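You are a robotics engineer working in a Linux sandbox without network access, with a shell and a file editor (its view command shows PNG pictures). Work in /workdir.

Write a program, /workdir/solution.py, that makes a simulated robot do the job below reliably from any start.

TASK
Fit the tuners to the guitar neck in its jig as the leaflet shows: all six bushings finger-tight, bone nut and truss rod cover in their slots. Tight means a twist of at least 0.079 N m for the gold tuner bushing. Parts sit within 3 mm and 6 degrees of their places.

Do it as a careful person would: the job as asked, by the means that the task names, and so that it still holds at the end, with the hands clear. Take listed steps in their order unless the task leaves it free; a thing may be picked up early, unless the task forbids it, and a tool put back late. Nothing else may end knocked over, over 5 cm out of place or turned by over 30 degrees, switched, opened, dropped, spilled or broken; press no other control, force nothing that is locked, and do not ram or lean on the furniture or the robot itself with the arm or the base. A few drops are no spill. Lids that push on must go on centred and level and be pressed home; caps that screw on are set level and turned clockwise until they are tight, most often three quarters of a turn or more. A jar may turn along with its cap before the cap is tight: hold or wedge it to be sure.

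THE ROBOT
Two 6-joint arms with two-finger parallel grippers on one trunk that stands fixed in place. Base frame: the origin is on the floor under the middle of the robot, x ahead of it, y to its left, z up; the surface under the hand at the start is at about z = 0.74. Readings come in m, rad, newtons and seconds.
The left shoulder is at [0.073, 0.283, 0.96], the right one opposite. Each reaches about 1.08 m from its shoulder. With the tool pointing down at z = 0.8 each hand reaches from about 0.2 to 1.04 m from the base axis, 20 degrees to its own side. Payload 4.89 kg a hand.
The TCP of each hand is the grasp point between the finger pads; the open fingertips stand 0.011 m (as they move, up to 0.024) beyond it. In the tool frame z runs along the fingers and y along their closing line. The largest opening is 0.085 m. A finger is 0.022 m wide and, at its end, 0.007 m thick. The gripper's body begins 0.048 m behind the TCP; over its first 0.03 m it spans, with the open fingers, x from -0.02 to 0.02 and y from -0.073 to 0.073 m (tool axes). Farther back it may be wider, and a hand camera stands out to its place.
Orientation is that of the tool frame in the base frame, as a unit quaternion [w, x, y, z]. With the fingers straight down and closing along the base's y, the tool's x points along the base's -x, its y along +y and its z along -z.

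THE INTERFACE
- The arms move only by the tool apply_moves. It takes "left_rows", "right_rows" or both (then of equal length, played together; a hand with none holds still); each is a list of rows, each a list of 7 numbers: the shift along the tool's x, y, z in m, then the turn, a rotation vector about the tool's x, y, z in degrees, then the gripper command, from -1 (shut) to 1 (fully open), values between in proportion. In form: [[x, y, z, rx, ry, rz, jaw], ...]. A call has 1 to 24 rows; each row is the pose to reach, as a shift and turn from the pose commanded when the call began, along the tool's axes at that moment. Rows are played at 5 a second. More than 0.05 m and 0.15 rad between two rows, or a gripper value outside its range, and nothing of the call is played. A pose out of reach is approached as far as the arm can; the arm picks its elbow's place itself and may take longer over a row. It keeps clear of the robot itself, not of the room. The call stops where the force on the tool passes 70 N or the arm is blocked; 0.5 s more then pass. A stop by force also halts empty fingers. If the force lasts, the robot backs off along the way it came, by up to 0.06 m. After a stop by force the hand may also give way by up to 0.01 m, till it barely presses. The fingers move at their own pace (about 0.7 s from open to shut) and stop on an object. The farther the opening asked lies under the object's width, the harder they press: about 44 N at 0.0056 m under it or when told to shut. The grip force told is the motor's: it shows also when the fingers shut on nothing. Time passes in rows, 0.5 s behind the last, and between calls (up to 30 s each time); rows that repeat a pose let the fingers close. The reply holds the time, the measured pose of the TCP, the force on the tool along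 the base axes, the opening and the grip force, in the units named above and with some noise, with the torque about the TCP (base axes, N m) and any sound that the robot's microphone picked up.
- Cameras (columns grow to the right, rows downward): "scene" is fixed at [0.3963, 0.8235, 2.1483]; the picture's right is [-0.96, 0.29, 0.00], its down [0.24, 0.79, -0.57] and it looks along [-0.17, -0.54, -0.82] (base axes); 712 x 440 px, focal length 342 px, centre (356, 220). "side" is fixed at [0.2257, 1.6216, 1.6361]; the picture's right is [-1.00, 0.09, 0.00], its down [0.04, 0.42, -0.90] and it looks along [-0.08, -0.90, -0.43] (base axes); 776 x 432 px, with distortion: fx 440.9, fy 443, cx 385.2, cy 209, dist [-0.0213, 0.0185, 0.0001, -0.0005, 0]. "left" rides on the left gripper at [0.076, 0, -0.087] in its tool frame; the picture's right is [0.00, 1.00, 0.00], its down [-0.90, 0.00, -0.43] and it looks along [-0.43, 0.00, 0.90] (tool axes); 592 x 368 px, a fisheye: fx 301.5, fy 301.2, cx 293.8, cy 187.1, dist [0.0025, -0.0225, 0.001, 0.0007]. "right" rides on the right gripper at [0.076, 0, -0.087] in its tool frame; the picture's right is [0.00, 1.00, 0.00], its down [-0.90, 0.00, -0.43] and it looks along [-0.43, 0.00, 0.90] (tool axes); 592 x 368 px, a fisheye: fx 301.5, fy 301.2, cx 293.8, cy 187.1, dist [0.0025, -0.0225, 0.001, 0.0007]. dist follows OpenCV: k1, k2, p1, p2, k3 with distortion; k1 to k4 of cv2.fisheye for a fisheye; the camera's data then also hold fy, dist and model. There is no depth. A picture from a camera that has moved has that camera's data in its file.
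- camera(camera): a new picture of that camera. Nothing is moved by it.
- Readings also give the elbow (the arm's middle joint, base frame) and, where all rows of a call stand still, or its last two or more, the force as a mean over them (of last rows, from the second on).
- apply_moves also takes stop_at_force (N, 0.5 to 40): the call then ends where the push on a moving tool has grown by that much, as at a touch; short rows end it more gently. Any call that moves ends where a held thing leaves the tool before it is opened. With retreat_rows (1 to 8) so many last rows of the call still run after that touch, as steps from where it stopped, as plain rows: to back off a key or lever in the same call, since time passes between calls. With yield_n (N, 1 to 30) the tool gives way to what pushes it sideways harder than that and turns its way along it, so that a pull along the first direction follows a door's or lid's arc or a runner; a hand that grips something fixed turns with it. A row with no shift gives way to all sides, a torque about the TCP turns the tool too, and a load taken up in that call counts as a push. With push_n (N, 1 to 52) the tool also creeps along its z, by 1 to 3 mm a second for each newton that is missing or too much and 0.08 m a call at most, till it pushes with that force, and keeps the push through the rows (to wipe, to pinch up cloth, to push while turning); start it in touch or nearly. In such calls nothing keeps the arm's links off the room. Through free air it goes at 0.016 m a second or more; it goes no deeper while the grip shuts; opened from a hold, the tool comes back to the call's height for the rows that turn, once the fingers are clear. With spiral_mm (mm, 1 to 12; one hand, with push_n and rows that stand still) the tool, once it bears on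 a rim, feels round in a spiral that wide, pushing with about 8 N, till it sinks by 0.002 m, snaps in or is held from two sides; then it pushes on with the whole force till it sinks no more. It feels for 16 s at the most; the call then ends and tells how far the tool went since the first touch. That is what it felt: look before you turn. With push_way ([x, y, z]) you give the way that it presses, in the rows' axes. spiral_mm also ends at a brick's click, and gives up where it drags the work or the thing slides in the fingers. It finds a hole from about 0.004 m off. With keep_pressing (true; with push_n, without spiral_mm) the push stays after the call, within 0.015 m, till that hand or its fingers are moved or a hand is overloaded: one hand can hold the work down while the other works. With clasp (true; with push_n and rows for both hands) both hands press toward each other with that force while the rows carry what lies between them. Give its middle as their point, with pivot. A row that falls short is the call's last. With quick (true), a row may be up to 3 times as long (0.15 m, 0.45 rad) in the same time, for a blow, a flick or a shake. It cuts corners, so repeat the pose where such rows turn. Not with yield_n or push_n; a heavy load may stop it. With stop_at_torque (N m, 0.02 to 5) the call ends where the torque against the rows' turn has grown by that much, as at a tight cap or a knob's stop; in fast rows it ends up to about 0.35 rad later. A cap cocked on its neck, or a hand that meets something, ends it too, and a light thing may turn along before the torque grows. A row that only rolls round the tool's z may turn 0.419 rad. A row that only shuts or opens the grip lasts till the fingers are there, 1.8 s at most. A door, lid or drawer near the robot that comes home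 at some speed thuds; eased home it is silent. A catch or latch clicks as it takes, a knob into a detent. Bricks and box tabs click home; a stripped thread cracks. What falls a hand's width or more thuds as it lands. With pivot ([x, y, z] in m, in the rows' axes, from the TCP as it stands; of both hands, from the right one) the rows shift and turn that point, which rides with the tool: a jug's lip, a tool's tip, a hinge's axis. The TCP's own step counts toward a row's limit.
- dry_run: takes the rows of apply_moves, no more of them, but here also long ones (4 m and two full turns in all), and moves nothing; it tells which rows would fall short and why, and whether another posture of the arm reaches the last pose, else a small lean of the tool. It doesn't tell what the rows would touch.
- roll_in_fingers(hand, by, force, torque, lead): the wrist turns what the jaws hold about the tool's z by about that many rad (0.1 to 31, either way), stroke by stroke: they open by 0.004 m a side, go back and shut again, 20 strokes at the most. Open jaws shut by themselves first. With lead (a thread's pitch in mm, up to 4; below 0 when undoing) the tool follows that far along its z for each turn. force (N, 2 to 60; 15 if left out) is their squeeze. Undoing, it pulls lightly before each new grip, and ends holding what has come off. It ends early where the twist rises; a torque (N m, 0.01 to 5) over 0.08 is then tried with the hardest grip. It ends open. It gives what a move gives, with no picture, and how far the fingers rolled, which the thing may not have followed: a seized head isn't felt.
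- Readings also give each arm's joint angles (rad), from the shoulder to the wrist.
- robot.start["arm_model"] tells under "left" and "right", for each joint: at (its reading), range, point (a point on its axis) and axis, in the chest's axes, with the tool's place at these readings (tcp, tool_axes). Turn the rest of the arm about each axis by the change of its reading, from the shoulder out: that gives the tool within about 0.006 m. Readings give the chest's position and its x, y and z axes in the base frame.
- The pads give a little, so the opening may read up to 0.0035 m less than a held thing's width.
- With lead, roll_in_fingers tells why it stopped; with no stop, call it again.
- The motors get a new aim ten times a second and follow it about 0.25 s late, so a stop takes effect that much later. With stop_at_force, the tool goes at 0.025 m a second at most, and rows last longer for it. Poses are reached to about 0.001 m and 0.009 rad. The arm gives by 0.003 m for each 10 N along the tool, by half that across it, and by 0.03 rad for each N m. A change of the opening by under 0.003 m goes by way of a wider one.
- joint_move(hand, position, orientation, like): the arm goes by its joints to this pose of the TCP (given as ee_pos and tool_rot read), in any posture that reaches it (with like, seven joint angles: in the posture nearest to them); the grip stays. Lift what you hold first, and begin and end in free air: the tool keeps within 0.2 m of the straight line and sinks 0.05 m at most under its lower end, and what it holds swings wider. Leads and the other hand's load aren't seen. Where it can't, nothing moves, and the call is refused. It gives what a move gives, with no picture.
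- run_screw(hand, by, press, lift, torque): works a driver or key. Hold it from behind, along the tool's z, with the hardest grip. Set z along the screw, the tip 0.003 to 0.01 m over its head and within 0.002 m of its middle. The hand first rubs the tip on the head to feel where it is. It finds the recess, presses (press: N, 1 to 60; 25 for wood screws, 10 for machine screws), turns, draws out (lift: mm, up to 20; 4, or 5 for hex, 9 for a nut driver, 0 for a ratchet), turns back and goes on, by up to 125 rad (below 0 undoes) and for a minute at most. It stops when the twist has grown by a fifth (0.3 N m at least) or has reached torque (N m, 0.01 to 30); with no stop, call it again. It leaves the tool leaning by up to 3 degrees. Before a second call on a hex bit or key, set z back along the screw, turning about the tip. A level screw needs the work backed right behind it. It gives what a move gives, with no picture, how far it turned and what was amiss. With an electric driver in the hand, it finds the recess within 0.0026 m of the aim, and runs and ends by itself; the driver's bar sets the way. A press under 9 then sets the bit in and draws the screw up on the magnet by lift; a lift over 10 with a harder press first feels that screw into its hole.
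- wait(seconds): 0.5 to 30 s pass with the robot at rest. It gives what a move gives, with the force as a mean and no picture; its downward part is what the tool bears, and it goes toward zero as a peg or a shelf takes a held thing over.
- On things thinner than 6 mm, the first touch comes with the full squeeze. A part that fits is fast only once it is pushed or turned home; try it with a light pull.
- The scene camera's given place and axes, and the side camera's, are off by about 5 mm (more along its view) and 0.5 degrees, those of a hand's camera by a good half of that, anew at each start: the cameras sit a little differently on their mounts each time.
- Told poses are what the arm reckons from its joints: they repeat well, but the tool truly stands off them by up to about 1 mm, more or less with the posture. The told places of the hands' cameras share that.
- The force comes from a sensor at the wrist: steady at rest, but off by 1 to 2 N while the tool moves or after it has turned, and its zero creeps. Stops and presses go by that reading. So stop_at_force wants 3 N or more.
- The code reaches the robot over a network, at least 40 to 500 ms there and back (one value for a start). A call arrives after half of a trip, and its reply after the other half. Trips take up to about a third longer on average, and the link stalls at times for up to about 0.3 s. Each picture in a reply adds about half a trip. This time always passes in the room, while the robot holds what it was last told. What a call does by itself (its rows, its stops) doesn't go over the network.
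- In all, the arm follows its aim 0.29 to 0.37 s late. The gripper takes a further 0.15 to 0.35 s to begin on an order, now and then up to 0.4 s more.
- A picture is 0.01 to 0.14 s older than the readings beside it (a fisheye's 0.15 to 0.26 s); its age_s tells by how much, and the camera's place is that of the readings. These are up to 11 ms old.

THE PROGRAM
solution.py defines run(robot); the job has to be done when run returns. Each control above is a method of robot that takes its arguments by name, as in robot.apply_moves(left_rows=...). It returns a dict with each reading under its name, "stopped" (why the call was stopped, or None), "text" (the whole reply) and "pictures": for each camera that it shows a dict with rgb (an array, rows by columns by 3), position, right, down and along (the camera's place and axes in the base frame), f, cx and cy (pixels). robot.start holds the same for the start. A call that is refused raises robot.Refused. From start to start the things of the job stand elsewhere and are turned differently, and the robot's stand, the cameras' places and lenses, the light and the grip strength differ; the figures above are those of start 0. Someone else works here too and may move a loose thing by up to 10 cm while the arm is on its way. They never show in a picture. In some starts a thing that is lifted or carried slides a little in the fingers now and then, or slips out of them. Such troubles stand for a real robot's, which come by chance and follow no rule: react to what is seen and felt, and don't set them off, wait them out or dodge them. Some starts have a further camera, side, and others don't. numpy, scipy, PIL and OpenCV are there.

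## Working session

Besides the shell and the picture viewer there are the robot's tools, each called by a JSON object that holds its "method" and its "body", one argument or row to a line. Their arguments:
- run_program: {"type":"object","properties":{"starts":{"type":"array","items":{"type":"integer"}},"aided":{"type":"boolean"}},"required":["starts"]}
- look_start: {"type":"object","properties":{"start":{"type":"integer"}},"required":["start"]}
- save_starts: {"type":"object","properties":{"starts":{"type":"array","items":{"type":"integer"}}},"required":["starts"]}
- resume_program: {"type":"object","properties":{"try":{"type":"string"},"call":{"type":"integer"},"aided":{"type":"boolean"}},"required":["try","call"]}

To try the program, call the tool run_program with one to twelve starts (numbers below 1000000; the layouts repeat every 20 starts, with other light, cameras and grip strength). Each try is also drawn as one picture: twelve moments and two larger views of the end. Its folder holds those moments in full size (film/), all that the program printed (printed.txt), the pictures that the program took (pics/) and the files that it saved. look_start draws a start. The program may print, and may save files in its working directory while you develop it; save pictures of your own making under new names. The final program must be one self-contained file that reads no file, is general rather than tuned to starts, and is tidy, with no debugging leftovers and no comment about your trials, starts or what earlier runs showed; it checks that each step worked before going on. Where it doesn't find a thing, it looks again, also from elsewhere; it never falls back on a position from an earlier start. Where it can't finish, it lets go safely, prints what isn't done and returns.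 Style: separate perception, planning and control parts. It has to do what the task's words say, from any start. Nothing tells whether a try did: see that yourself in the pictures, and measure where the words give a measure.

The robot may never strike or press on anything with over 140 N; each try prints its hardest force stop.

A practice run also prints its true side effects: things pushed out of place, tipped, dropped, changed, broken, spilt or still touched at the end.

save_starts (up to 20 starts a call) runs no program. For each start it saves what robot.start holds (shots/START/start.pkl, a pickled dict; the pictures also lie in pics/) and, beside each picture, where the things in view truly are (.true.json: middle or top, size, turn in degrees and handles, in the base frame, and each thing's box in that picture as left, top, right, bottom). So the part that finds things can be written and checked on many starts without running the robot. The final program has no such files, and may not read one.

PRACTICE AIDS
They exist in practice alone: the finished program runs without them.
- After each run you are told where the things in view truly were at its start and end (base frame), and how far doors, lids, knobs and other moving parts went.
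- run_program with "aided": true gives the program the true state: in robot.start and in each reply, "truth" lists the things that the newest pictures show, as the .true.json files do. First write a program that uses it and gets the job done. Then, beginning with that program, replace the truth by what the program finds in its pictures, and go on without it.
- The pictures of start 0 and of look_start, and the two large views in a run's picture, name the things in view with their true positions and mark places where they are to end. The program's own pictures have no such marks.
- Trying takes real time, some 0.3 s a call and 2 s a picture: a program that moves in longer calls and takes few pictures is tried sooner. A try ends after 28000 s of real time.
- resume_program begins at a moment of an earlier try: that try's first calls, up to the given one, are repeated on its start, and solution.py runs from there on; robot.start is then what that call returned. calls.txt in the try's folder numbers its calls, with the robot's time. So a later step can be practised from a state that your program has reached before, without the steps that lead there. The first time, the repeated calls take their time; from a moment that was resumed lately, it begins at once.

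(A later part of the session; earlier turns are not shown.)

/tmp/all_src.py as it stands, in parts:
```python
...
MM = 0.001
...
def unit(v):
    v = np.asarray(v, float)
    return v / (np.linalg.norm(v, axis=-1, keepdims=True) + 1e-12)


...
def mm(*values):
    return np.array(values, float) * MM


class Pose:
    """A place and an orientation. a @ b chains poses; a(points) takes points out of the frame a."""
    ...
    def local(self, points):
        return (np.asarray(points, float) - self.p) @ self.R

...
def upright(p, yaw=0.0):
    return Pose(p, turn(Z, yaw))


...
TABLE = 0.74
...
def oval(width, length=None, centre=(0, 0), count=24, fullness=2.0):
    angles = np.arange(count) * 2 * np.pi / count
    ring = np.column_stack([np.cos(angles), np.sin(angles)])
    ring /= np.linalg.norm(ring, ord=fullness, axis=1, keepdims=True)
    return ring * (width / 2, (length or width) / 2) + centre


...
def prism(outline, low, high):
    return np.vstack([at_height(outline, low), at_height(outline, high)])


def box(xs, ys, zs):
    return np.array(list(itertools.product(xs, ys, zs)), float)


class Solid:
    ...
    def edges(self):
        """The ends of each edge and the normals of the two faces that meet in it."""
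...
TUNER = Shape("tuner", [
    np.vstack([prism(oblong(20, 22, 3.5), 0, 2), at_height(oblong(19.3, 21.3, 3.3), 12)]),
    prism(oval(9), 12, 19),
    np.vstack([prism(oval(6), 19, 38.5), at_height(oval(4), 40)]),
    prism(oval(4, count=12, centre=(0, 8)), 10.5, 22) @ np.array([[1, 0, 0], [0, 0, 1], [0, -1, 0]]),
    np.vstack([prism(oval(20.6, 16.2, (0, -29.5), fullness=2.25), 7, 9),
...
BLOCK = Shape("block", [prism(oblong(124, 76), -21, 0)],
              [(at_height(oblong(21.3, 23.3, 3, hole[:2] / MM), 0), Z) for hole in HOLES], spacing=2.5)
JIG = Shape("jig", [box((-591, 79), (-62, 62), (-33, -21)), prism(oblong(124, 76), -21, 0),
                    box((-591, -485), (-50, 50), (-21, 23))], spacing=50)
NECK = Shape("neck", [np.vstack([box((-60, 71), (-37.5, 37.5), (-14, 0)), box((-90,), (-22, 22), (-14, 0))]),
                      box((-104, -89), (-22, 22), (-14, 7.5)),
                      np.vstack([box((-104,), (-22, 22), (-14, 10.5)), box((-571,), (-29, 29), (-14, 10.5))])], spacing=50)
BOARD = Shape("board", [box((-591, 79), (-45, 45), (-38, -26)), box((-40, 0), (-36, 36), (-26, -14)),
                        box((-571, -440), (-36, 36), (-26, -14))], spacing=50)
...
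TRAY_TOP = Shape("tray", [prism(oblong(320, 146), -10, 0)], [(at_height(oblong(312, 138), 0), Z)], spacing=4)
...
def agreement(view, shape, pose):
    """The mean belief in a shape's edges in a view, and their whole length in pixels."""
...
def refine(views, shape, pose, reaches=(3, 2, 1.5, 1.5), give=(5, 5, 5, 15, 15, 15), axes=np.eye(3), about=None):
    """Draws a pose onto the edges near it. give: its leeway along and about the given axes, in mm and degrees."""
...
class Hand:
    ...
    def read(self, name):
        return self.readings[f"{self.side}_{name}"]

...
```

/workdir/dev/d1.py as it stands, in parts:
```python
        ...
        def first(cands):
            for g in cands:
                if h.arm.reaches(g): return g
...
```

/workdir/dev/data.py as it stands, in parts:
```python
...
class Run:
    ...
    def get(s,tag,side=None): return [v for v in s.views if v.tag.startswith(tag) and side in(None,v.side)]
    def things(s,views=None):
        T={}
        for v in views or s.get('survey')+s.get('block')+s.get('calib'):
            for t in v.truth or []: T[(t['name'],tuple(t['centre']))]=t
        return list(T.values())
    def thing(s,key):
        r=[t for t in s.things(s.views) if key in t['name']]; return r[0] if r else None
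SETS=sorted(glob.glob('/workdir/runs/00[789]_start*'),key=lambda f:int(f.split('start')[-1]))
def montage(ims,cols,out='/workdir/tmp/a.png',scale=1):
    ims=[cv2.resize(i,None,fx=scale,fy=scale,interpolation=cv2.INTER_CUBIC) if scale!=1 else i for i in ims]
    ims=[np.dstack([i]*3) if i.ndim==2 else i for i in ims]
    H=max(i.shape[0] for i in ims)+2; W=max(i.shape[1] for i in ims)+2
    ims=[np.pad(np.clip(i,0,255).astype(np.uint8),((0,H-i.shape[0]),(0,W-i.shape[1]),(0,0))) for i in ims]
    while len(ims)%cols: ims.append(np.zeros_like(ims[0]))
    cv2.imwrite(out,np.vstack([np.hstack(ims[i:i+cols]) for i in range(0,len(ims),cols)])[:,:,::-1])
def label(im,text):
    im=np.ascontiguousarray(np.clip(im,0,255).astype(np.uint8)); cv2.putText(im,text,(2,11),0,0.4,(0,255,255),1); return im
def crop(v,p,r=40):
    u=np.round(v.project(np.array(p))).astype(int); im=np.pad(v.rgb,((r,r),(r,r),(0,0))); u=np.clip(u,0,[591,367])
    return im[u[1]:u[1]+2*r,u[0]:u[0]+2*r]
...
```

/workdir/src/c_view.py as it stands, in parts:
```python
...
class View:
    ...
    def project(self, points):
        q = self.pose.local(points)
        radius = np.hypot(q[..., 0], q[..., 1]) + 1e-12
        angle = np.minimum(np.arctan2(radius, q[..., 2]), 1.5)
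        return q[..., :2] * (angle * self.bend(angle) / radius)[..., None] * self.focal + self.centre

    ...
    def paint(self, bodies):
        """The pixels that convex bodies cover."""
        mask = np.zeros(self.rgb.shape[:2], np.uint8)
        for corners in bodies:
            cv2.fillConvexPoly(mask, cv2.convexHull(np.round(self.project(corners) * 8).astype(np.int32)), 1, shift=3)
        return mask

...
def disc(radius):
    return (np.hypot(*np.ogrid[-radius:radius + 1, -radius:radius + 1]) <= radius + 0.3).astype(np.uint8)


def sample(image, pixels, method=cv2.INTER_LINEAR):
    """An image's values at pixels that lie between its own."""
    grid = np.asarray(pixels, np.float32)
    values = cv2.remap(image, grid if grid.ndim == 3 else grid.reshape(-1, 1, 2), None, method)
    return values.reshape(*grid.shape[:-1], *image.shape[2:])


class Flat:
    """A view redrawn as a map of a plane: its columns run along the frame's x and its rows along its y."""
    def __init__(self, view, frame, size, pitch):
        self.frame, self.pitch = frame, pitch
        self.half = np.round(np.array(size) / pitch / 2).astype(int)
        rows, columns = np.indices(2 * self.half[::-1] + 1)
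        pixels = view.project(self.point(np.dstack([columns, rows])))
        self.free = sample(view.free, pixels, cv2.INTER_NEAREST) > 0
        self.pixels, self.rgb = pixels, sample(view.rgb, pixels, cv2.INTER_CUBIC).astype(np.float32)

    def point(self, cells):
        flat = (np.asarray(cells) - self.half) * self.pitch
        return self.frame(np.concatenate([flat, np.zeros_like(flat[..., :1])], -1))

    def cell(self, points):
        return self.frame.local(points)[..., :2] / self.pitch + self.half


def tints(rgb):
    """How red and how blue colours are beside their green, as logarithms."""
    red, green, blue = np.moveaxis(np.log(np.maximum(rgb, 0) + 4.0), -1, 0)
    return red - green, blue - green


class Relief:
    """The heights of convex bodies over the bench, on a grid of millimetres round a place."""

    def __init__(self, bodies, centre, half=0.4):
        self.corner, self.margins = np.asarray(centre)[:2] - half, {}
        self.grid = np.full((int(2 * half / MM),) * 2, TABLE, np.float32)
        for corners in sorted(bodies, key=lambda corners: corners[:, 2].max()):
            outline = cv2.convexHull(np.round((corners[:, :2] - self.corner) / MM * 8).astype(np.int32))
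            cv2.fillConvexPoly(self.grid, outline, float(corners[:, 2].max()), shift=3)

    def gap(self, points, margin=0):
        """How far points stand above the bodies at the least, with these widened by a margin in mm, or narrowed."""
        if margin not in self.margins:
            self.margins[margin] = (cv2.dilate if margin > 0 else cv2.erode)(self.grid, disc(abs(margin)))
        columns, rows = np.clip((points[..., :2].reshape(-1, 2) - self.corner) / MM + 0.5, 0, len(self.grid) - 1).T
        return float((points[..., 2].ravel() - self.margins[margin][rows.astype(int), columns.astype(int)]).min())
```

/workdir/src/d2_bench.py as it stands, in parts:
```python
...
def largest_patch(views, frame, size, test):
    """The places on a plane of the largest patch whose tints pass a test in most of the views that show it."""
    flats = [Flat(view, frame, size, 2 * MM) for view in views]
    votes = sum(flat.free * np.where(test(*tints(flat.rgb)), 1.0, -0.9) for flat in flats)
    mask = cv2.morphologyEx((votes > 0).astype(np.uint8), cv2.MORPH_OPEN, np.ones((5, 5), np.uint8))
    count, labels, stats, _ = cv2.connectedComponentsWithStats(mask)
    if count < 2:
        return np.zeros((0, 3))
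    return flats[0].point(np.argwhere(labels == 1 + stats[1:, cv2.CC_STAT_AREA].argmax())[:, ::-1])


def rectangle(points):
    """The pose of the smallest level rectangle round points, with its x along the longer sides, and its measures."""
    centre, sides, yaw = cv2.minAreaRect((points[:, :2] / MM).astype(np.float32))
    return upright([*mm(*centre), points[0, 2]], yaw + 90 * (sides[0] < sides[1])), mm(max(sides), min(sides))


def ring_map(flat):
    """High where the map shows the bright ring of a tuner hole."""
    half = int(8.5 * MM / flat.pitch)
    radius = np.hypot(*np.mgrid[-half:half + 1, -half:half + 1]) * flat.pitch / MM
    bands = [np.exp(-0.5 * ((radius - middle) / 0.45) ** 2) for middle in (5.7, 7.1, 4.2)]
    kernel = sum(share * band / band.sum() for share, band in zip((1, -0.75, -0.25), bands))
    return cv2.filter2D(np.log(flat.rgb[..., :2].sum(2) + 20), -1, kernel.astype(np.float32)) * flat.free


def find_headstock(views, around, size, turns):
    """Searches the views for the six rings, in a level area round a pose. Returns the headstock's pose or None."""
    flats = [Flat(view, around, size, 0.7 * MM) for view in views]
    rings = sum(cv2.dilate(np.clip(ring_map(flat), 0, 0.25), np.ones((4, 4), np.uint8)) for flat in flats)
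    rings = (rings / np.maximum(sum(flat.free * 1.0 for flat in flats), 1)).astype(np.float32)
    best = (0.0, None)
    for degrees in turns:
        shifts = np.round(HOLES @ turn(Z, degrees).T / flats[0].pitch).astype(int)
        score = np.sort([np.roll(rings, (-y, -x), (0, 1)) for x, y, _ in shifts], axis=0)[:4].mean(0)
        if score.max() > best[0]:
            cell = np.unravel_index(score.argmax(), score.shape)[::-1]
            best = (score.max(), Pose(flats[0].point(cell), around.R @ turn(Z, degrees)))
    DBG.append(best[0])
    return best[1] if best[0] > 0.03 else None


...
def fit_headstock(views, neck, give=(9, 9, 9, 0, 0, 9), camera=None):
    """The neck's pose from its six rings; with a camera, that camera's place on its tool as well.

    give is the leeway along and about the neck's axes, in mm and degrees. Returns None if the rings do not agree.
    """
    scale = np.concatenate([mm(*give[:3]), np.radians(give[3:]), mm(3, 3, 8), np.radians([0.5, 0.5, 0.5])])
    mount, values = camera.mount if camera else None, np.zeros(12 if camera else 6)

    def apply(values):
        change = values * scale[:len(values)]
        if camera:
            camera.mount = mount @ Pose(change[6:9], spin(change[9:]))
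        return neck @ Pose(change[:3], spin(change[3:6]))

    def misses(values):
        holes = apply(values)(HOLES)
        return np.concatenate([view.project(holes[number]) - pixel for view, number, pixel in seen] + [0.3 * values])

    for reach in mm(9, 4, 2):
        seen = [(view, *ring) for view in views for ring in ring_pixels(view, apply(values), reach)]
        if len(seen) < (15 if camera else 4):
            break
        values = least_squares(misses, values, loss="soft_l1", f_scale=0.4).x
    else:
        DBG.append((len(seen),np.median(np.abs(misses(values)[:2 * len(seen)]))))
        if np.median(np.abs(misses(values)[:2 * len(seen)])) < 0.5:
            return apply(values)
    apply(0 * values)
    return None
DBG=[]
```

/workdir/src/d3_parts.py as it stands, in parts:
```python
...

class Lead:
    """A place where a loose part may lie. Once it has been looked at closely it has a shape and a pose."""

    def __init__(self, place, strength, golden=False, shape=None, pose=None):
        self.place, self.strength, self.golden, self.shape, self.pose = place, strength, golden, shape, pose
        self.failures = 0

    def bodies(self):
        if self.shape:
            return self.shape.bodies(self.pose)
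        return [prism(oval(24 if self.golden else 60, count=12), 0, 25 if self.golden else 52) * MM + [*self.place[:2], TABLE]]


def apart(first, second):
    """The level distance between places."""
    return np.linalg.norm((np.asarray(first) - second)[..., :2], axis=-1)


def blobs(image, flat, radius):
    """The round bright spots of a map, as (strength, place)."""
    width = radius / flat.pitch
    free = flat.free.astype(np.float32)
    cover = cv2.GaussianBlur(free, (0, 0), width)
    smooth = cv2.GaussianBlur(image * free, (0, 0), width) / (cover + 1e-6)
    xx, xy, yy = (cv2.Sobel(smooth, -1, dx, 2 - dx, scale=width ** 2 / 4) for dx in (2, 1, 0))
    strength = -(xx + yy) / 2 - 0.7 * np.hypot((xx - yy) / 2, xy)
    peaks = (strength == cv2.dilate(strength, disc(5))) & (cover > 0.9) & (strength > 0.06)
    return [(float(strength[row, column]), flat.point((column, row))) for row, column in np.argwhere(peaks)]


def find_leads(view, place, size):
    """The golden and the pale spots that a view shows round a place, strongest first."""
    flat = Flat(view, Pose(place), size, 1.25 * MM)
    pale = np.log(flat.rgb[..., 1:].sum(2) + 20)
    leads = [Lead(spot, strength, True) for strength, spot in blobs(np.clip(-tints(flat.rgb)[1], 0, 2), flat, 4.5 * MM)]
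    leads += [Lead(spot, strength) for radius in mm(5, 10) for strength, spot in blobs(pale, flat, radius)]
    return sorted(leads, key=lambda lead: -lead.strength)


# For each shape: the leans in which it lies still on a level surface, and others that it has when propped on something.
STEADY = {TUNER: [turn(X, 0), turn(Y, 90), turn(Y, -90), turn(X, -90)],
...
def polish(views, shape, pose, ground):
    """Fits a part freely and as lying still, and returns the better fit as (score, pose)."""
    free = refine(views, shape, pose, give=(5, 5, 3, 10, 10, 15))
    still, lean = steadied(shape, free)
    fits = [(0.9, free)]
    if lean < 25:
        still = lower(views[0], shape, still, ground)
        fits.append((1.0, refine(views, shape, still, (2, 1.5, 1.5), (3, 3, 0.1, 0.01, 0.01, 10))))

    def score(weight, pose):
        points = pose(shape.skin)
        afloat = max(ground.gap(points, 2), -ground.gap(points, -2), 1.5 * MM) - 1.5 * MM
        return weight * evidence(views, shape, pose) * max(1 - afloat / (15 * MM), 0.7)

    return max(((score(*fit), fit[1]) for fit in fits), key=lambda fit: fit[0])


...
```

View /workdir/tmp/a.png

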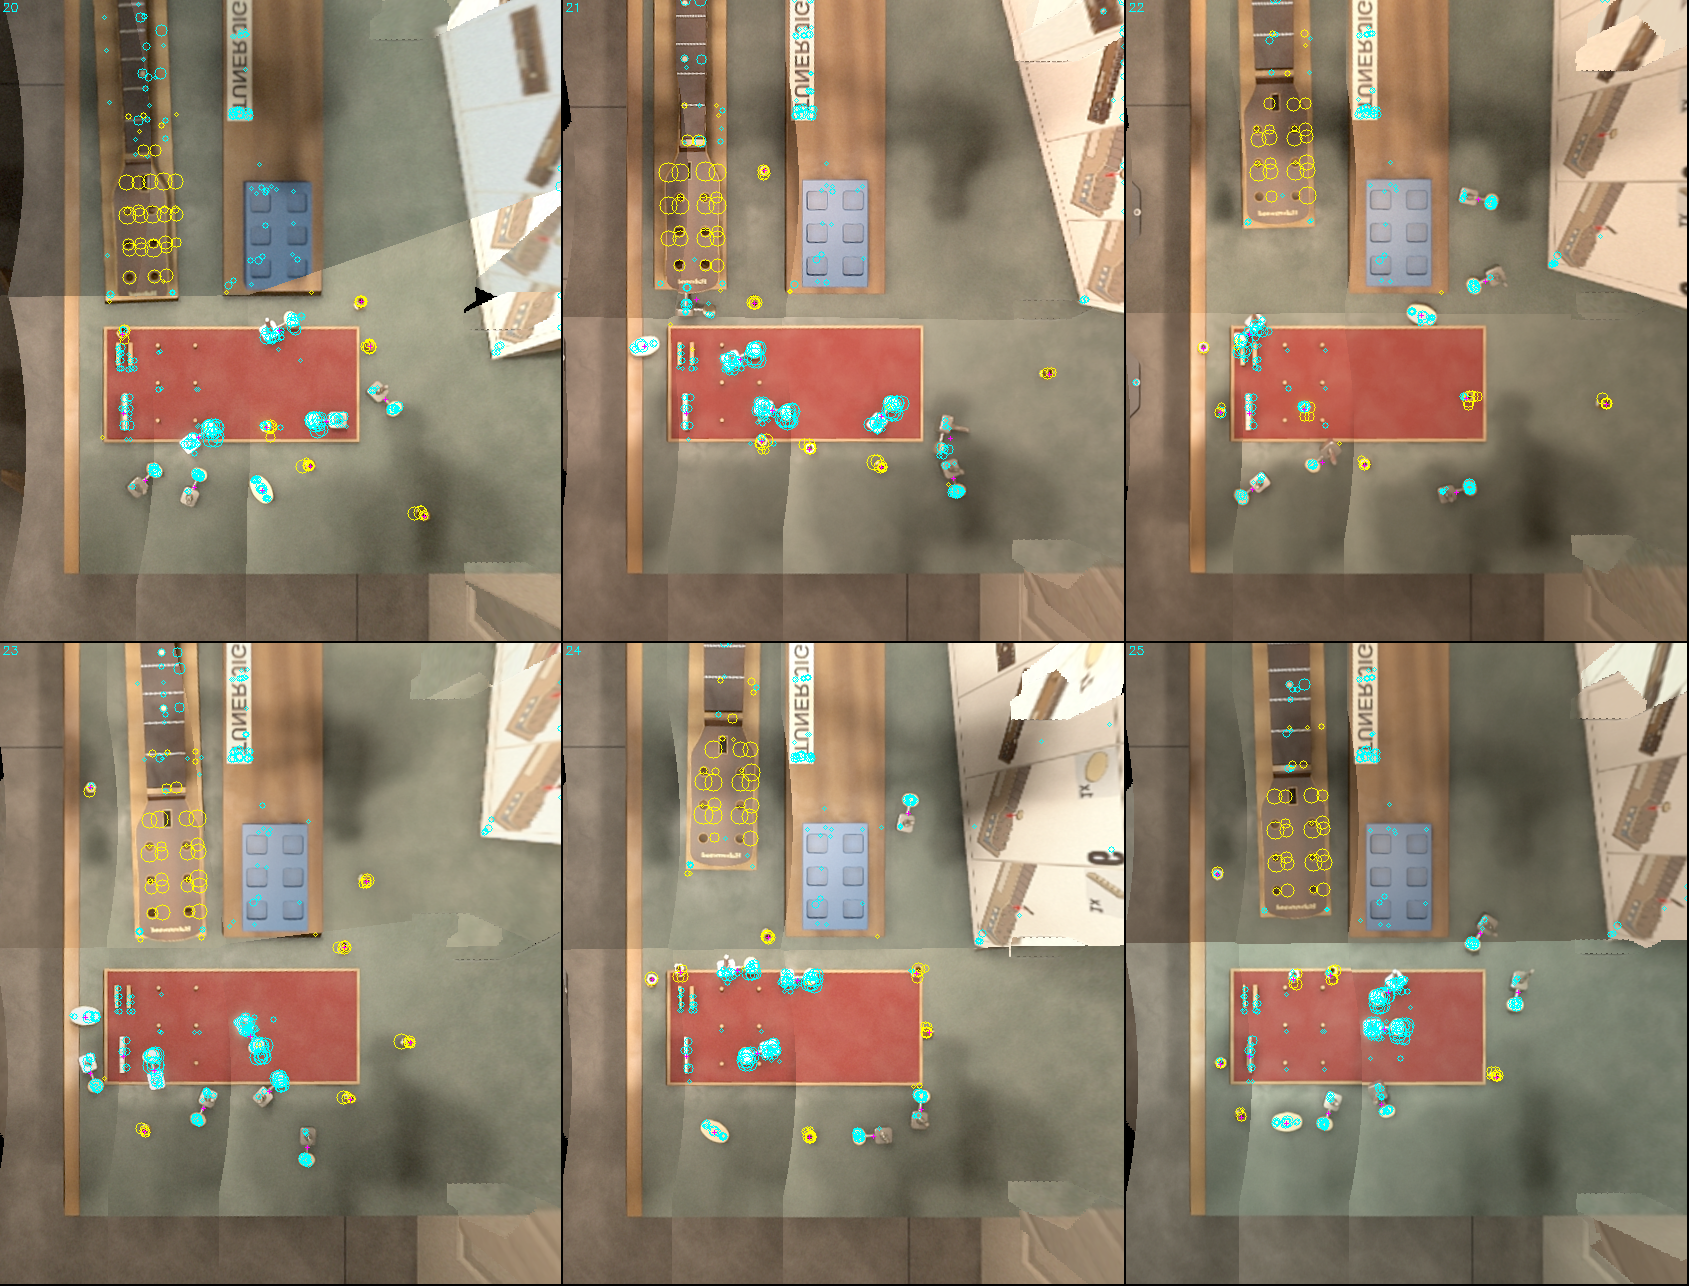

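```bash
cd /workdir; python - <<'E'
s=open('src/c_view.py').read()
a=s.index('class Relief:')
s=s[:a]+'''class Relief:
    """The heights of convex bodies over the bench, on a grid round a place."""

    def __init__(self, bodies, centre, half=0.3, pitch=MM):
        self.corner, self.pitch, self.margins = np.asarray(centre)[:2] - half, pitch, {}
        self.grid = np.full((int(2 * half / pitch),) * 2, TABLE, np.float32)
        for corners in sorted(bodies, key=lambda corners: corners[:, 2].max()):
            outline = cv2.convexHull(np.round((corners[:, :2] - self.corner) / pitch * 8).astype(np.int32))
            cv2.fillConvexPoly(self.grid, outline, float(corners[:, 2].max()), shift=3)

    def gap(self, points, margin=0):
        """How far points stand above the bodies at the least, with these widened (or narrowed) by so many cells."""
        if margin not in self.margins:
            self.margins[margin] = (cv2.dilate if margin > 0 else cv2.erode)(self.grid, disc(abs(margin)))
        columns, rows = np.clip((points[:, :2] - self.corner) / self.pitch + 0.5, 0, len(self.grid) - 1).astype(int).T
        return float((points[:, 2] - self.margins[margin][rows, columns]).min())

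    def height(self, place):
        return place[2] - self.gap(np.array([place]))
'''
s=s.replace('''        pixels = view.project(self.point(np.dstack([columns, rows])))
        self.free = sample(view.free, pixels, cv2.INTER_NEAREST) > 0
        self.pixels, self.rgb = pixels, sample(view.rgb, pixels, cv2.INTER_CUBIC).astype(np.float32)
''','''        self.points = self.point(np.dstack([columns, rows]))
        self.pixels = view.project(self.points)
        self.free = sample(view.free, self.pixels, cv2.INTER_NEAREST) > 0
        self.rgb = sample(view.rgb, self.pixels, cv2.INTER_CUBIC).astype(np.float32)
''')
open('src/c_view.py','w').write(s)

s=open('src/d2_bench.py').read()
s=s.replace('''    """The places on a plane of the largest patch whose tints pass a test in most of the views that show it."""''','''    """The places on a plane of the largest patch whose colours pass a test in most of the views that show it."""''')
s=s.replace("test(*tints(flat.rgb))","test(flat.rgb, view)").replace("1.0, -0.9) for flat in flats)","1.0, -0.9) for view, flat in zip(views, flats))")
s=s.replace("    DBG.append(best[0])\n","").replace("        DBG.append((len(seen),np.median(np.abs(misses(values)[:2 * len(seen)]))))\n","").replace("DBG=[]\n","")
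s=s.replace('''def ring_map(flat):''','''def find_slab(views, height, test, measures):
    """The pose of a level rectangle of a colour and of about the given measures, or None."""
    points = largest_patch(views, Pose([0.7, 0, height]), (0.9, 1.2), test)
    if len(points) < 50:
        return None
    pose, found = rectangle(points)
    return pose if np.abs(found - measures).max() < 25 * MM else None


def facing(pose, direction):
    """A pose or the same turned half round, whichever has its x nearer to a direction."""
    return pose if pose.R[:, 0] @ direction > 0 else pose @ upright((0, 0, 0), 180)


def fit_slab(views, shape, pose, reaches=(8, 6, 4, 2, 1.5, 1.5), rise=3.0):
    """Draws a level shape onto its edges. Returns its pose, or None if the views do not bear it out."""
    pose = refine(views, shape, pose, reaches, (5, 5, rise, 0.01, 0.01, 3), about=np.zeros(3))
    means, lengths = np.array([agreement(view, shape, pose) for view in views]).T
    return pose if means @ lengths > 0.35 * lengths.sum() > 0 else None


def find_leaflet(views, around):
    """The leaflet, a card that leans back from its foot, as a stair of boxes."""
    paper = largest_patch(views, Pose([*around[:2], TABLE]), (0.9, 1.0),
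                          lambda rgb, view: (rgb[..., 2] > 1.6 * np.median(view.rgb[..., 2])) & (tints(rgb)[1] < 0.1))
    if len(paper) < 2000:
        return []
    outline = paper[ConvexHull(paper[:, :2]).vertices]
    sides = np.roll(outline, -1, 0) - outline
    foot = np.argmax(-sides[:, 1] * (np.abs(sides[:, 0]) < 0.7 * np.abs(sides[:, 1])))
    frame = upright(outline[foot], np.degrees(np.arctan2(sides[foot, 0], -sides[foot, 1])))
    depth, along, _ = frame.local(paper).T / MM
    ends = along[depth < 40].min() - 10, along[depth < 40].max() + 10
    return [frame(box((height / 1.6 - 15, 220), ends, (0, height)) * MM) for height in range(20, 300, 20)]


def ring_map(flat):''')
open('src/d2_bench.py','w').write(s)

s=open('src/d3_parts.py').read()
a=s.index('class Lead:'); b=s.index('# For each shape: the leans')
s=s[:a]+'''class Lead:
    """A place where a loose part may lie. Once it has been looked at closely it has a shape and a pose."""

    def __init__(self, place, strength, golden=False):
        self.place, self.strength, self.golden = place, strength, golden
        self.shape = self.pose = None

    def identify(self, shape, pose):
        self.shape, self.pose, self.place = shape, pose, pose(shape.middle)
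        return self

    def bodies(self):
        if self.shape:
            return self.shape.bodies(self.pose)
        return [prism(oval(20 if self.golden else 40, count=12), -10, 12 if self.golden else 42) * MM + self.place]


def apart(first, second):
    """The level distance between places."""
    return np.linalg.norm((np.asarray(first) - second)[..., :2], axis=-1)


def spot_map(image, flat, radius):
    """High where an image over a map has a round bright spot of about this radius."""
    width, free = radius / flat.pitch, flat.free.astype(np.float32)
    smooth = cv2.GaussianBlur(image * free, (0, 0), width) / (cv2.GaussianBlur(free, (0, 0), width) + 1e-6)
    xx, xy, yy = (cv2.Sobel(smooth, -1, dx, 2 - dx, scale=width ** 2 / 4) for dx in (2, 1, 0))
    return np.maximum(-(xx + yy) / 2 - 0.7 * np.hypot((xx - yy) / 2, xy), 0)


def find_leads(views, place, radius, furniture):
    """The golden and the pale spots that views show round a place, strongest first. Those on furniture count less."""
    sums, weights = 0, 1e-3
    for view in views:
        flat = Flat(view, Pose(place), (2 * radius + 0.04,) * 2, 1.25 * MM)
        pale = np.log(flat.rgb[..., 1:].sum(2) + 20)
        spots = np.array([spot_map(np.clip(-tints(flat.rgb)[1], 0, 2), flat, 4.5 * MM),
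                          np.maximum(spot_map(pale, flat, 5 * MM), spot_map(pale, flat, 10 * MM))])
        covered = sample(cv2.dilate(view.paint(furniture), disc(3)), flat.pixels, cv2.INTER_NEAREST)
        weight = cv2.erode(flat.free.astype(np.uint8), disc(4)) * unit(view.pose.p - flat.points)[..., 2] ** 10
        sums, weights = sums + weight * spots * (1 - 0.8 * covered), weights + weight
    leads = []
    for golden, strength in zip((True, False), (sums / weights).astype(np.float32)):
        peaks = (strength == cv2.dilate(strength, disc(8))) & (strength > 0.03) & (apart(flat.points, place) < radius)
        leads += [Lead(spot, float(value), golden) for spot, value in zip(flat.points[peaks], strength[peaks])]
    return sorted(leads, key=lambda lead: -lead.strength)


'''+s[b:]
s=s.replace("fits = [(0.9, free)]","fits = [(0.9 if shape is TUNER else 0.8, free)]")
open('src/d3_parts.py','w').write(s)
E
cat > /tmp/t5.py <<'E'
exec(open('/workdir/dev/data.py').read())
def frames(r):
    t=r.thing('red tuner'); b=r.thing('neck board'); j=r.thing('jig')
    return upright([*t['centre'][:2],0.75],t['yaw']+90),upright([*b['centre'][:2],0.778],b['yaw']+180)@Pose(mm(256,0,0)),upright([*j['centre'][:2],0.7735],j['yaw']+180)@Pose(mm(256,0,0))
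ims=[]
for f in SETS:
    r=Run(f); tray,board,jig=frames(r); vs=r.get('survey'); t0=time.time()
    T=facing(find_slab(vs,0.75,lambda rgb,v:tints(rgb)[0]>0.68,mm(312,138)),X); J=facing(find_slab(vs,0.7735,lambda rgb,v:np.subtract(*tints(rgb))<-0.15,mm(124,76)),Y)
    T2=fit_slab(vs,TRAY_TOP,T,rise=0.5); J2=fit_slab(vs,BLOCK,J,rise=0.5)
    lf=find_leaflet(vs,jig.p+[0.2,0,0])
    print(r.start,'tray',(T2.p-tray.p)*1e3 if T2 else None,round(T2.yaw,1),'jig',(J2.p-jig.p)*1e3 if J2 else None,round(J2.yaw,1),len(lf))
    parts=[t for t in r.things(vs) if t['name']=='tuner' or any(k in t['name'] for k in('bushing','nut','cover'))]
    c=np.array([tray.p[0]+0.06,tray.p[1]-0.08,0.752])
    L=find_leads(vs,c,0.42,JIG.bodies(jig)+BOARD.bodies(board)+NECK.bodies(board)+lf[:1]+lf[::4])
    def near(l,t): return apart(l.place,np.array(t['centre']))<(0.028 if t['name']=='tuner' else 0.02 if 'bush' not in t['name'] else 0.01)
    best=lambda t,g:max([l.strength for l in L if near(l,t) and l.golden==g],default=0)
    for k in('tuner','bushing','nut','cover'): print('   ',k,np.sort([best(t,k=='bushing') for t in parts if t['name'].endswith(k)]).round(2),end='')
    print('\n    false pale',np.round([l.strength for l in L if not l.golden and not any(near(l,t) for t in parts)][:6],2),'gold',np.round([l.strength for l in L if l.golden and not any(near(l,t) for t in parts if 'bush' in t['name'])][:6],2),len(L),round(time.time()-t0,1))
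    fl=[Flat(v,Pose([*(jig.p[:2]+[0.2,0]),0.74]),(0.9,1.0),3*MM) for v in vs]
    im=np.ascontiguousarray(np.clip(sum(q.rgb*q.free[...,None] for q in fl)/np.maximum(sum(q.free*1. for q in fl),1)[...,None],0,255).astype(np.uint8))
    for b in lf[::3]: cv2.polylines(im,[cv2.convexHull(np.round(fl[0].cell(b)).astype(np.int32))],True,(255,0,255))
    ims.append(label(im,str(r.start)))
montage(ims,5)
E
python /tmp/t5.py
```

```text
20 tray [-0.393 -0.519 -0.94 ] -0.1 jig [-0.159 -0.17   0.214] 90.1 14
    tuner [0.2  0.2  0.21 0.21 0.36 0.36]    bushing [0.12 0.16 0.2  0.25 0.25 0.29]    nut [0.18]    cover [0.18]
    false pale [0.22 0.18 0.11 0.11 0.1  0.1 ] gold [0.07 0.07 0.07 0.07 0.06 0.05] 106 1.3
21 tray [ 0.189 -0.856 -0.505] -0.0 jig [-0.195 -0.631  1.126] 90.0 14
    tuner [0.15 0.19 0.25 0.3  0.32 0.35]    bushing [0.1  0.11 0.17 0.21 0.24 0.24]    nut [0.14]    cover [0.24]
    false pale [0.12 0.12 0.12 0.11 0.1  0.09] gold [0.07 0.06 0.06 0.06 0.05 0.05] 104 1.1
22 tray [ 0.491 -0.999 -0.982] -0.1 jig [ 0.152 -0.885  0.847] 90.0 14
    tuner [0.18 0.2  0.21 0.21 0.21 0.21]    bushing [0.06 0.06 0.11 0.21 0.23 0.25]    nut [0.13]    cover [0.24]
    false pale [0.12 0.12 0.11 0.11 0.11 0.1 ] gold [0.08 0.06 0.06 0.06 0.05 0.05] 109 1.0
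23 tray [ 0.006 -0.64  -0.646] -0.2 jig [-0.38  -0.47   1.765] 89.9 14
    tuner [0.21 0.23 0.24 0.31 0.32 0.34]    bushing [0.13 0.2  0.2  0.23 0.25 0.26]    nut [0.13]    cover [0.24]
    false pale [0.14 0.13 0.1  0.09 0.09 0.08] gold [0.07 0.06 0.06 0.06 0.06 0.06] 96 1.1
24 tray [-0.177 -0.389 -1.97 ] -0.0 jig [-0.281 -0.266 -0.449] 90.0 14
    tuner [0.22 0.22 0.24 0.25 0.31 0.37]    bushing [0.1  0.16 0.19 0.24 0.25 0.25]    nut [0.19]    cover [0.2]
    false pale [0.11 0.11 0.1  0.1  0.1  0.09] gold [0.07 0.06 0.06 0.06 0.06 0.05] 94 1.2
25 tray [ 0.115 -1.037 -0.6  ] 0.1 jig [ 0.143 -0.19   0.915] 90.0 14
    tuner [0.18 0.2  0.21 0.22 0.31 0.33]    bushing [0.04 0.09 0.1  0.14 0.21 0.23]    nut [0.19]    cover [0.2]
    false pale [0.13 0.12 0.11 0.1  0.09 0.09] gold [0.07 0.05 0.05 0.05 0.05 0.05] 93 1.1
26 tray [ 0.2   -0.347 -2.132] 0.0 jig [-0.224 -0.601  0.36 ] 90.0 14
    tuner [0.16 0.21 0.22 0.22 0.32 0.33]    bushing [0.12 0.15 0.17 0.19 0.24 0.25]    nut [0.18]    cover [0.29]
    false pale [0.12 0.12 0.1  0.08 0.08 0.08] gold [0.07 0.07 0.06 0.05 0.05 0.05] 89 1.2
27 tray [-0.476 -0.259 -1.184] -0.1 jig [-0.366  0.201  0.042] 90.0 14
    tuner [0.17 0.21 0.21 0.23 0.3  0.36]    bushing [0.   0.21 0.21 0.21 0.22 0.27]    nut [0.16]    cover [0.19]
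    false pale [0.14 0.14 0.11 0.09 0.07 0.07] gold [0.09 0.07 0.06 0.06 0.06 0.06] 98 1.3
28 tray [ 0.93  -0.248 -1.173] 0.1 jig [ 0.392 -0.282  0.503] 89.9 14
    tuner [0.21 0.22 0.22 0.24 0.3  0.31]    bushing [0.12 0.19 0.23 0.25 0.27 0.29]    nut [0.15]    cover [0.21]
    false pale [0.15 0.13 0.12 0.12 0.11 0.11] gold [0.06 0.06 0.06 0.06 0.06 0.05] 119 1.2
29 tray [ 0.173  0.041 -0.949] -0.1 jig [-0.012  0.187  0.199] 89.9 14
    tuner [0.16 0.22 0.22 0.22 0.22 0.29]    bushing [0.11 0.17 0.24 0.24 0.25 0.26]    nut [0.14]    cover [0.29]
    false pale [0.13 0.12 0.11 0.11 0.11 0.1 ] gold [0.07 0.06 0.06 0.06 0.06 0.05] 100 1.2
30 tray [ 0.168  0.525 -2.786] -0.1 jig [-0.444  0.083 -0.823] 90.0 14
    tuner [0.14 0.21 0.23 0.24 0.24 0.38]    bushing [0.   0.1  0.1  0.19 0.19 0.2 ]    nut [0.16]    cover [0.29]
    false pale [0.12 0.12 0.11 0.1  0.1  0.09] gold [0.07 0.06 0.06 0.06 0.05 0.05] 98 1.1
31 tray [ 0.081 -0.149 -0.895] -0.0 jig [-0.004 -0.154  0.824] 90.0 14
    tuner [0.15 0.22 0.22 0.25 0.3  0.32]    bushing [0.13 0.2  0.22 0.23 0.24 0.26]    nut [0.16]    cover [0.31]
    false pale [0.12 0.12 0.09 0.09 0.08 0.07] gold [0.06 0.06 0.05 0.05 0.05 0.05] 91 1.0
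32 tray [ 0.167  1.036 -1.569] -0.0 jig [-0.378  1.167 -0.258] 90.0 14
    tuner [0.17 0.2  0.2  0.21 0.22 0.32]    bushing [0.03 0.04 0.18 0.2  0.22 0.3 ]    nut [0.18]    cover [0.29]
    false pale [0.12 0.12 0.11 0.08 0.08 0.06] gold [0.09 0.08 0.07 0.06 0.06 0.05] 96 1.0
33 tray [ 0.205  0.047 -0.73 ] 0.1 jig [0.374 0.126 0.289] 90.0 14
    tuner [0.17 0.2  0.21 0.24 0.24 0.28]    bushing [0.05 0.15 0.17 0.22 0.23 0.24]    nut [0.18]    cover [0.29]
    false pale [0.19 0.12 0.11 0.11 0.11 0.11] gold [0.07 0.06 0.06 0.06 0.06 0.05] 113 1.0
34 tray [-0.178  0.406 -2.259] -0.0 jig [ 0.197  0.197 -0.841] 90.1 14
    tuner [0.2  0.2  0.21 0.21 0.29 0.37]    bushing [0.1  0.19 0.2  0.23 0.24 0.26]    nut [0.18]    cover [0.22]
    false pale [0.12 0.12 0.11 0.1  0.1  0.09] gold [0.07 0.07 0.06 0.06 0.06 0.06] 96 1.0
35 tray [ 0.749 -0.213 -1.622] -0.0 jig [ 0.515 -0.168 -0.116] 90.0 14
    tuner [0.2  0.2  0.22 0.23 0.33 0.33]    bushing [0.08 0.15 0.2  0.22 0.23 0.23]    nut [0.18]    cover [0.24]
    false pale [0.12 0.1  0.1  0.1  0.09 0.09] gold [0.07 0.07 0.06 0.06 0.05 0.05] 117 1.0
36 tray [ 0.491 -0.084 -1.243] -0.1 jig [ 0.475 -0.105  0.277] 90.0 14
    tuner [0.14 0.18 0.2  0.21 0.21 0.21]    bushing [0.1  0.11 0.14 0.22 0.23 0.25]    nut [0.15]    cover [0.22]
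    false pale [0.12 0.12 0.1  0.1  0.09 0.08] gold [0.07 0.06 0.06 0.06 0.05 0.05] 102 1.0
37 tray [ 0.683  0.374 -2.179] -0.0 jig [ 0.274  0.314 -0.573] 90.0 14
    tuner [0.19 0.2  0.2  0.21 0.22 0.23]    bushing [0.08 0.18 0.19 0.22 0.23 0.24]    nut [0.15]    cover [0.31]
    false pale [0.17 0.12 0.12 0.12 0.12 0.11] gold [0.07 0.07 0.06 0.06 0.05 0.05] 110 1.1
38 tray [ 0.027  0.406 -1.24 ] 0.1 jig [0.106 0.338 0.494] 90.0 14
    tuner [0.21 0.21 0.21 0.23 0.31 0.35]    bushing [0.1  0.12 0.22 0.24 0.24 0.25]    nut [0.15]    cover [0.26]
    false pale [0.12 0.12 0.11 0.11 0.1  0.1 ] gold [0.07 0.07 0.06 0.06 0.06 0.06] 106 1.0
39 tray [ 0.633  0.453 -1.364] 0.5 jig [-0.348  0.423  0.679] 90.0 14
    tuner [0.17 0.2  0.2  0.2  0.32 0.33]    bushing [0.13 0.15 0.16 0.21 0.21 0.22]    nut [0.18]    cover [0.19]
    false pale [0.13 0.12 0.11 0.11 0.08 0.08] gold [0.07 0.06 0.06 0.06 0.05 0.05] 90 1.0
```

View /workdir/tmp/a.png

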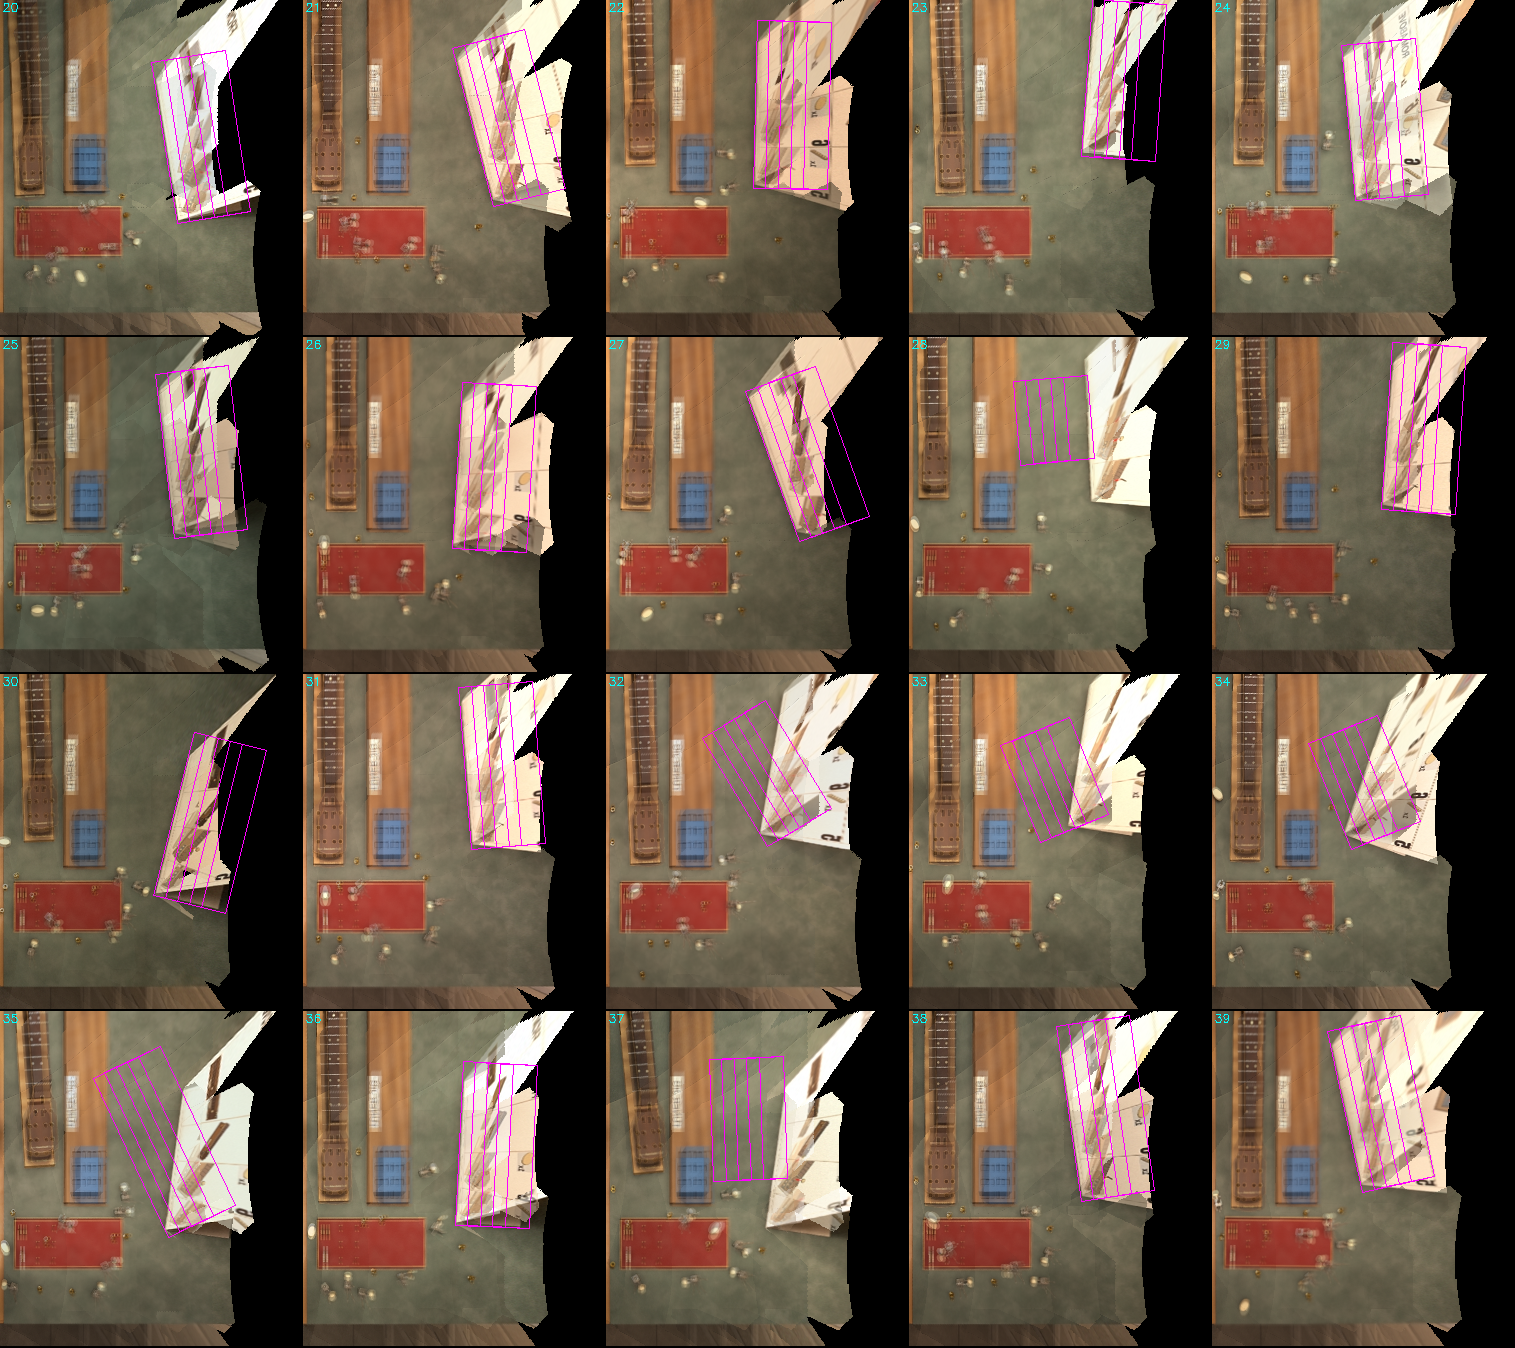

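```bash
cd /workdir; cat > /tmp/t6.py <<'E'
exec(open('/workdir/dev/data.py').read())
ims=[]
for f in SETS:
    r=Run(f); vs=r.get('survey')
    if r.start in(28,35,37,22,30,25): print(r.start,[(int(np.median(v.rgb[...,2])),int(np.percentile(v.rgb[...,2],75)),int(np.percentile(v.rgb[...,2],97))) for v in vs])
    for t in r.things(vs):
        if 'bushing' not in t['name']: continue
        c=np.array([*t['centre'][:2],0.752]); L=find_leads(vs,c,0.01,[])
        g=max([l.strength for l in L if l.golden],default=0); p=max([l.strength for l in L if not l.golden],default=0)
        if g<0.115:
            v2=sorted(vs,key=lambda v:-unit(v.pose.p-c)[2]*sample(v.free,v.project(c[None]),0)[0])[:2]
            im=np.hstack([np.vstack([crop(v,t['centre'],20),np.dstack([sample(v.gold,np.dstack(np.indices((40,40))[::-1])-20+v.project(np.array(t['centre'])))*255]*3)]) for v in v2])
            ims.append(label(cv2.resize(im,None,fx=2.6,fy=2.6,interpolation=cv2.INTER_CUBIC),f'{r.start} g{g:.2f} p{p:.2f}'))
montage(ims,8)
E
python /tmp/t6.py
```

```text
22 [(67, 84, 153), (66, 82, 170), (63, 82, 165), (53, 77, 120), (54, 76, 159), (49, 72, 166)]
25 [(49, 59, 103), (53, 63, 134), (54, 63, 146), (66, 85, 128), (74, 95, 186), (69, 90, 196)]
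28 [(66, 87, 141), (76, 95, 175), (81, 98, 235), (53, 80, 112), (58, 88, 155), (70, 95, 209)]
30 [(52, 65, 105), (59, 72, 142), (58, 68, 160), (55, 71, 104), (52, 70, 134), (55, 75, 165)]
35 [(68, 84, 135), (80, 97, 200), (84, 101, 218), (53, 84, 120), (55, 88, 163), (61, 98, 224)]
37 [(58, 74, 134), (63, 79, 192), (77, 96, 220), (59, 88, 126), (59, 89, 163), (75, 106, 245)]
```

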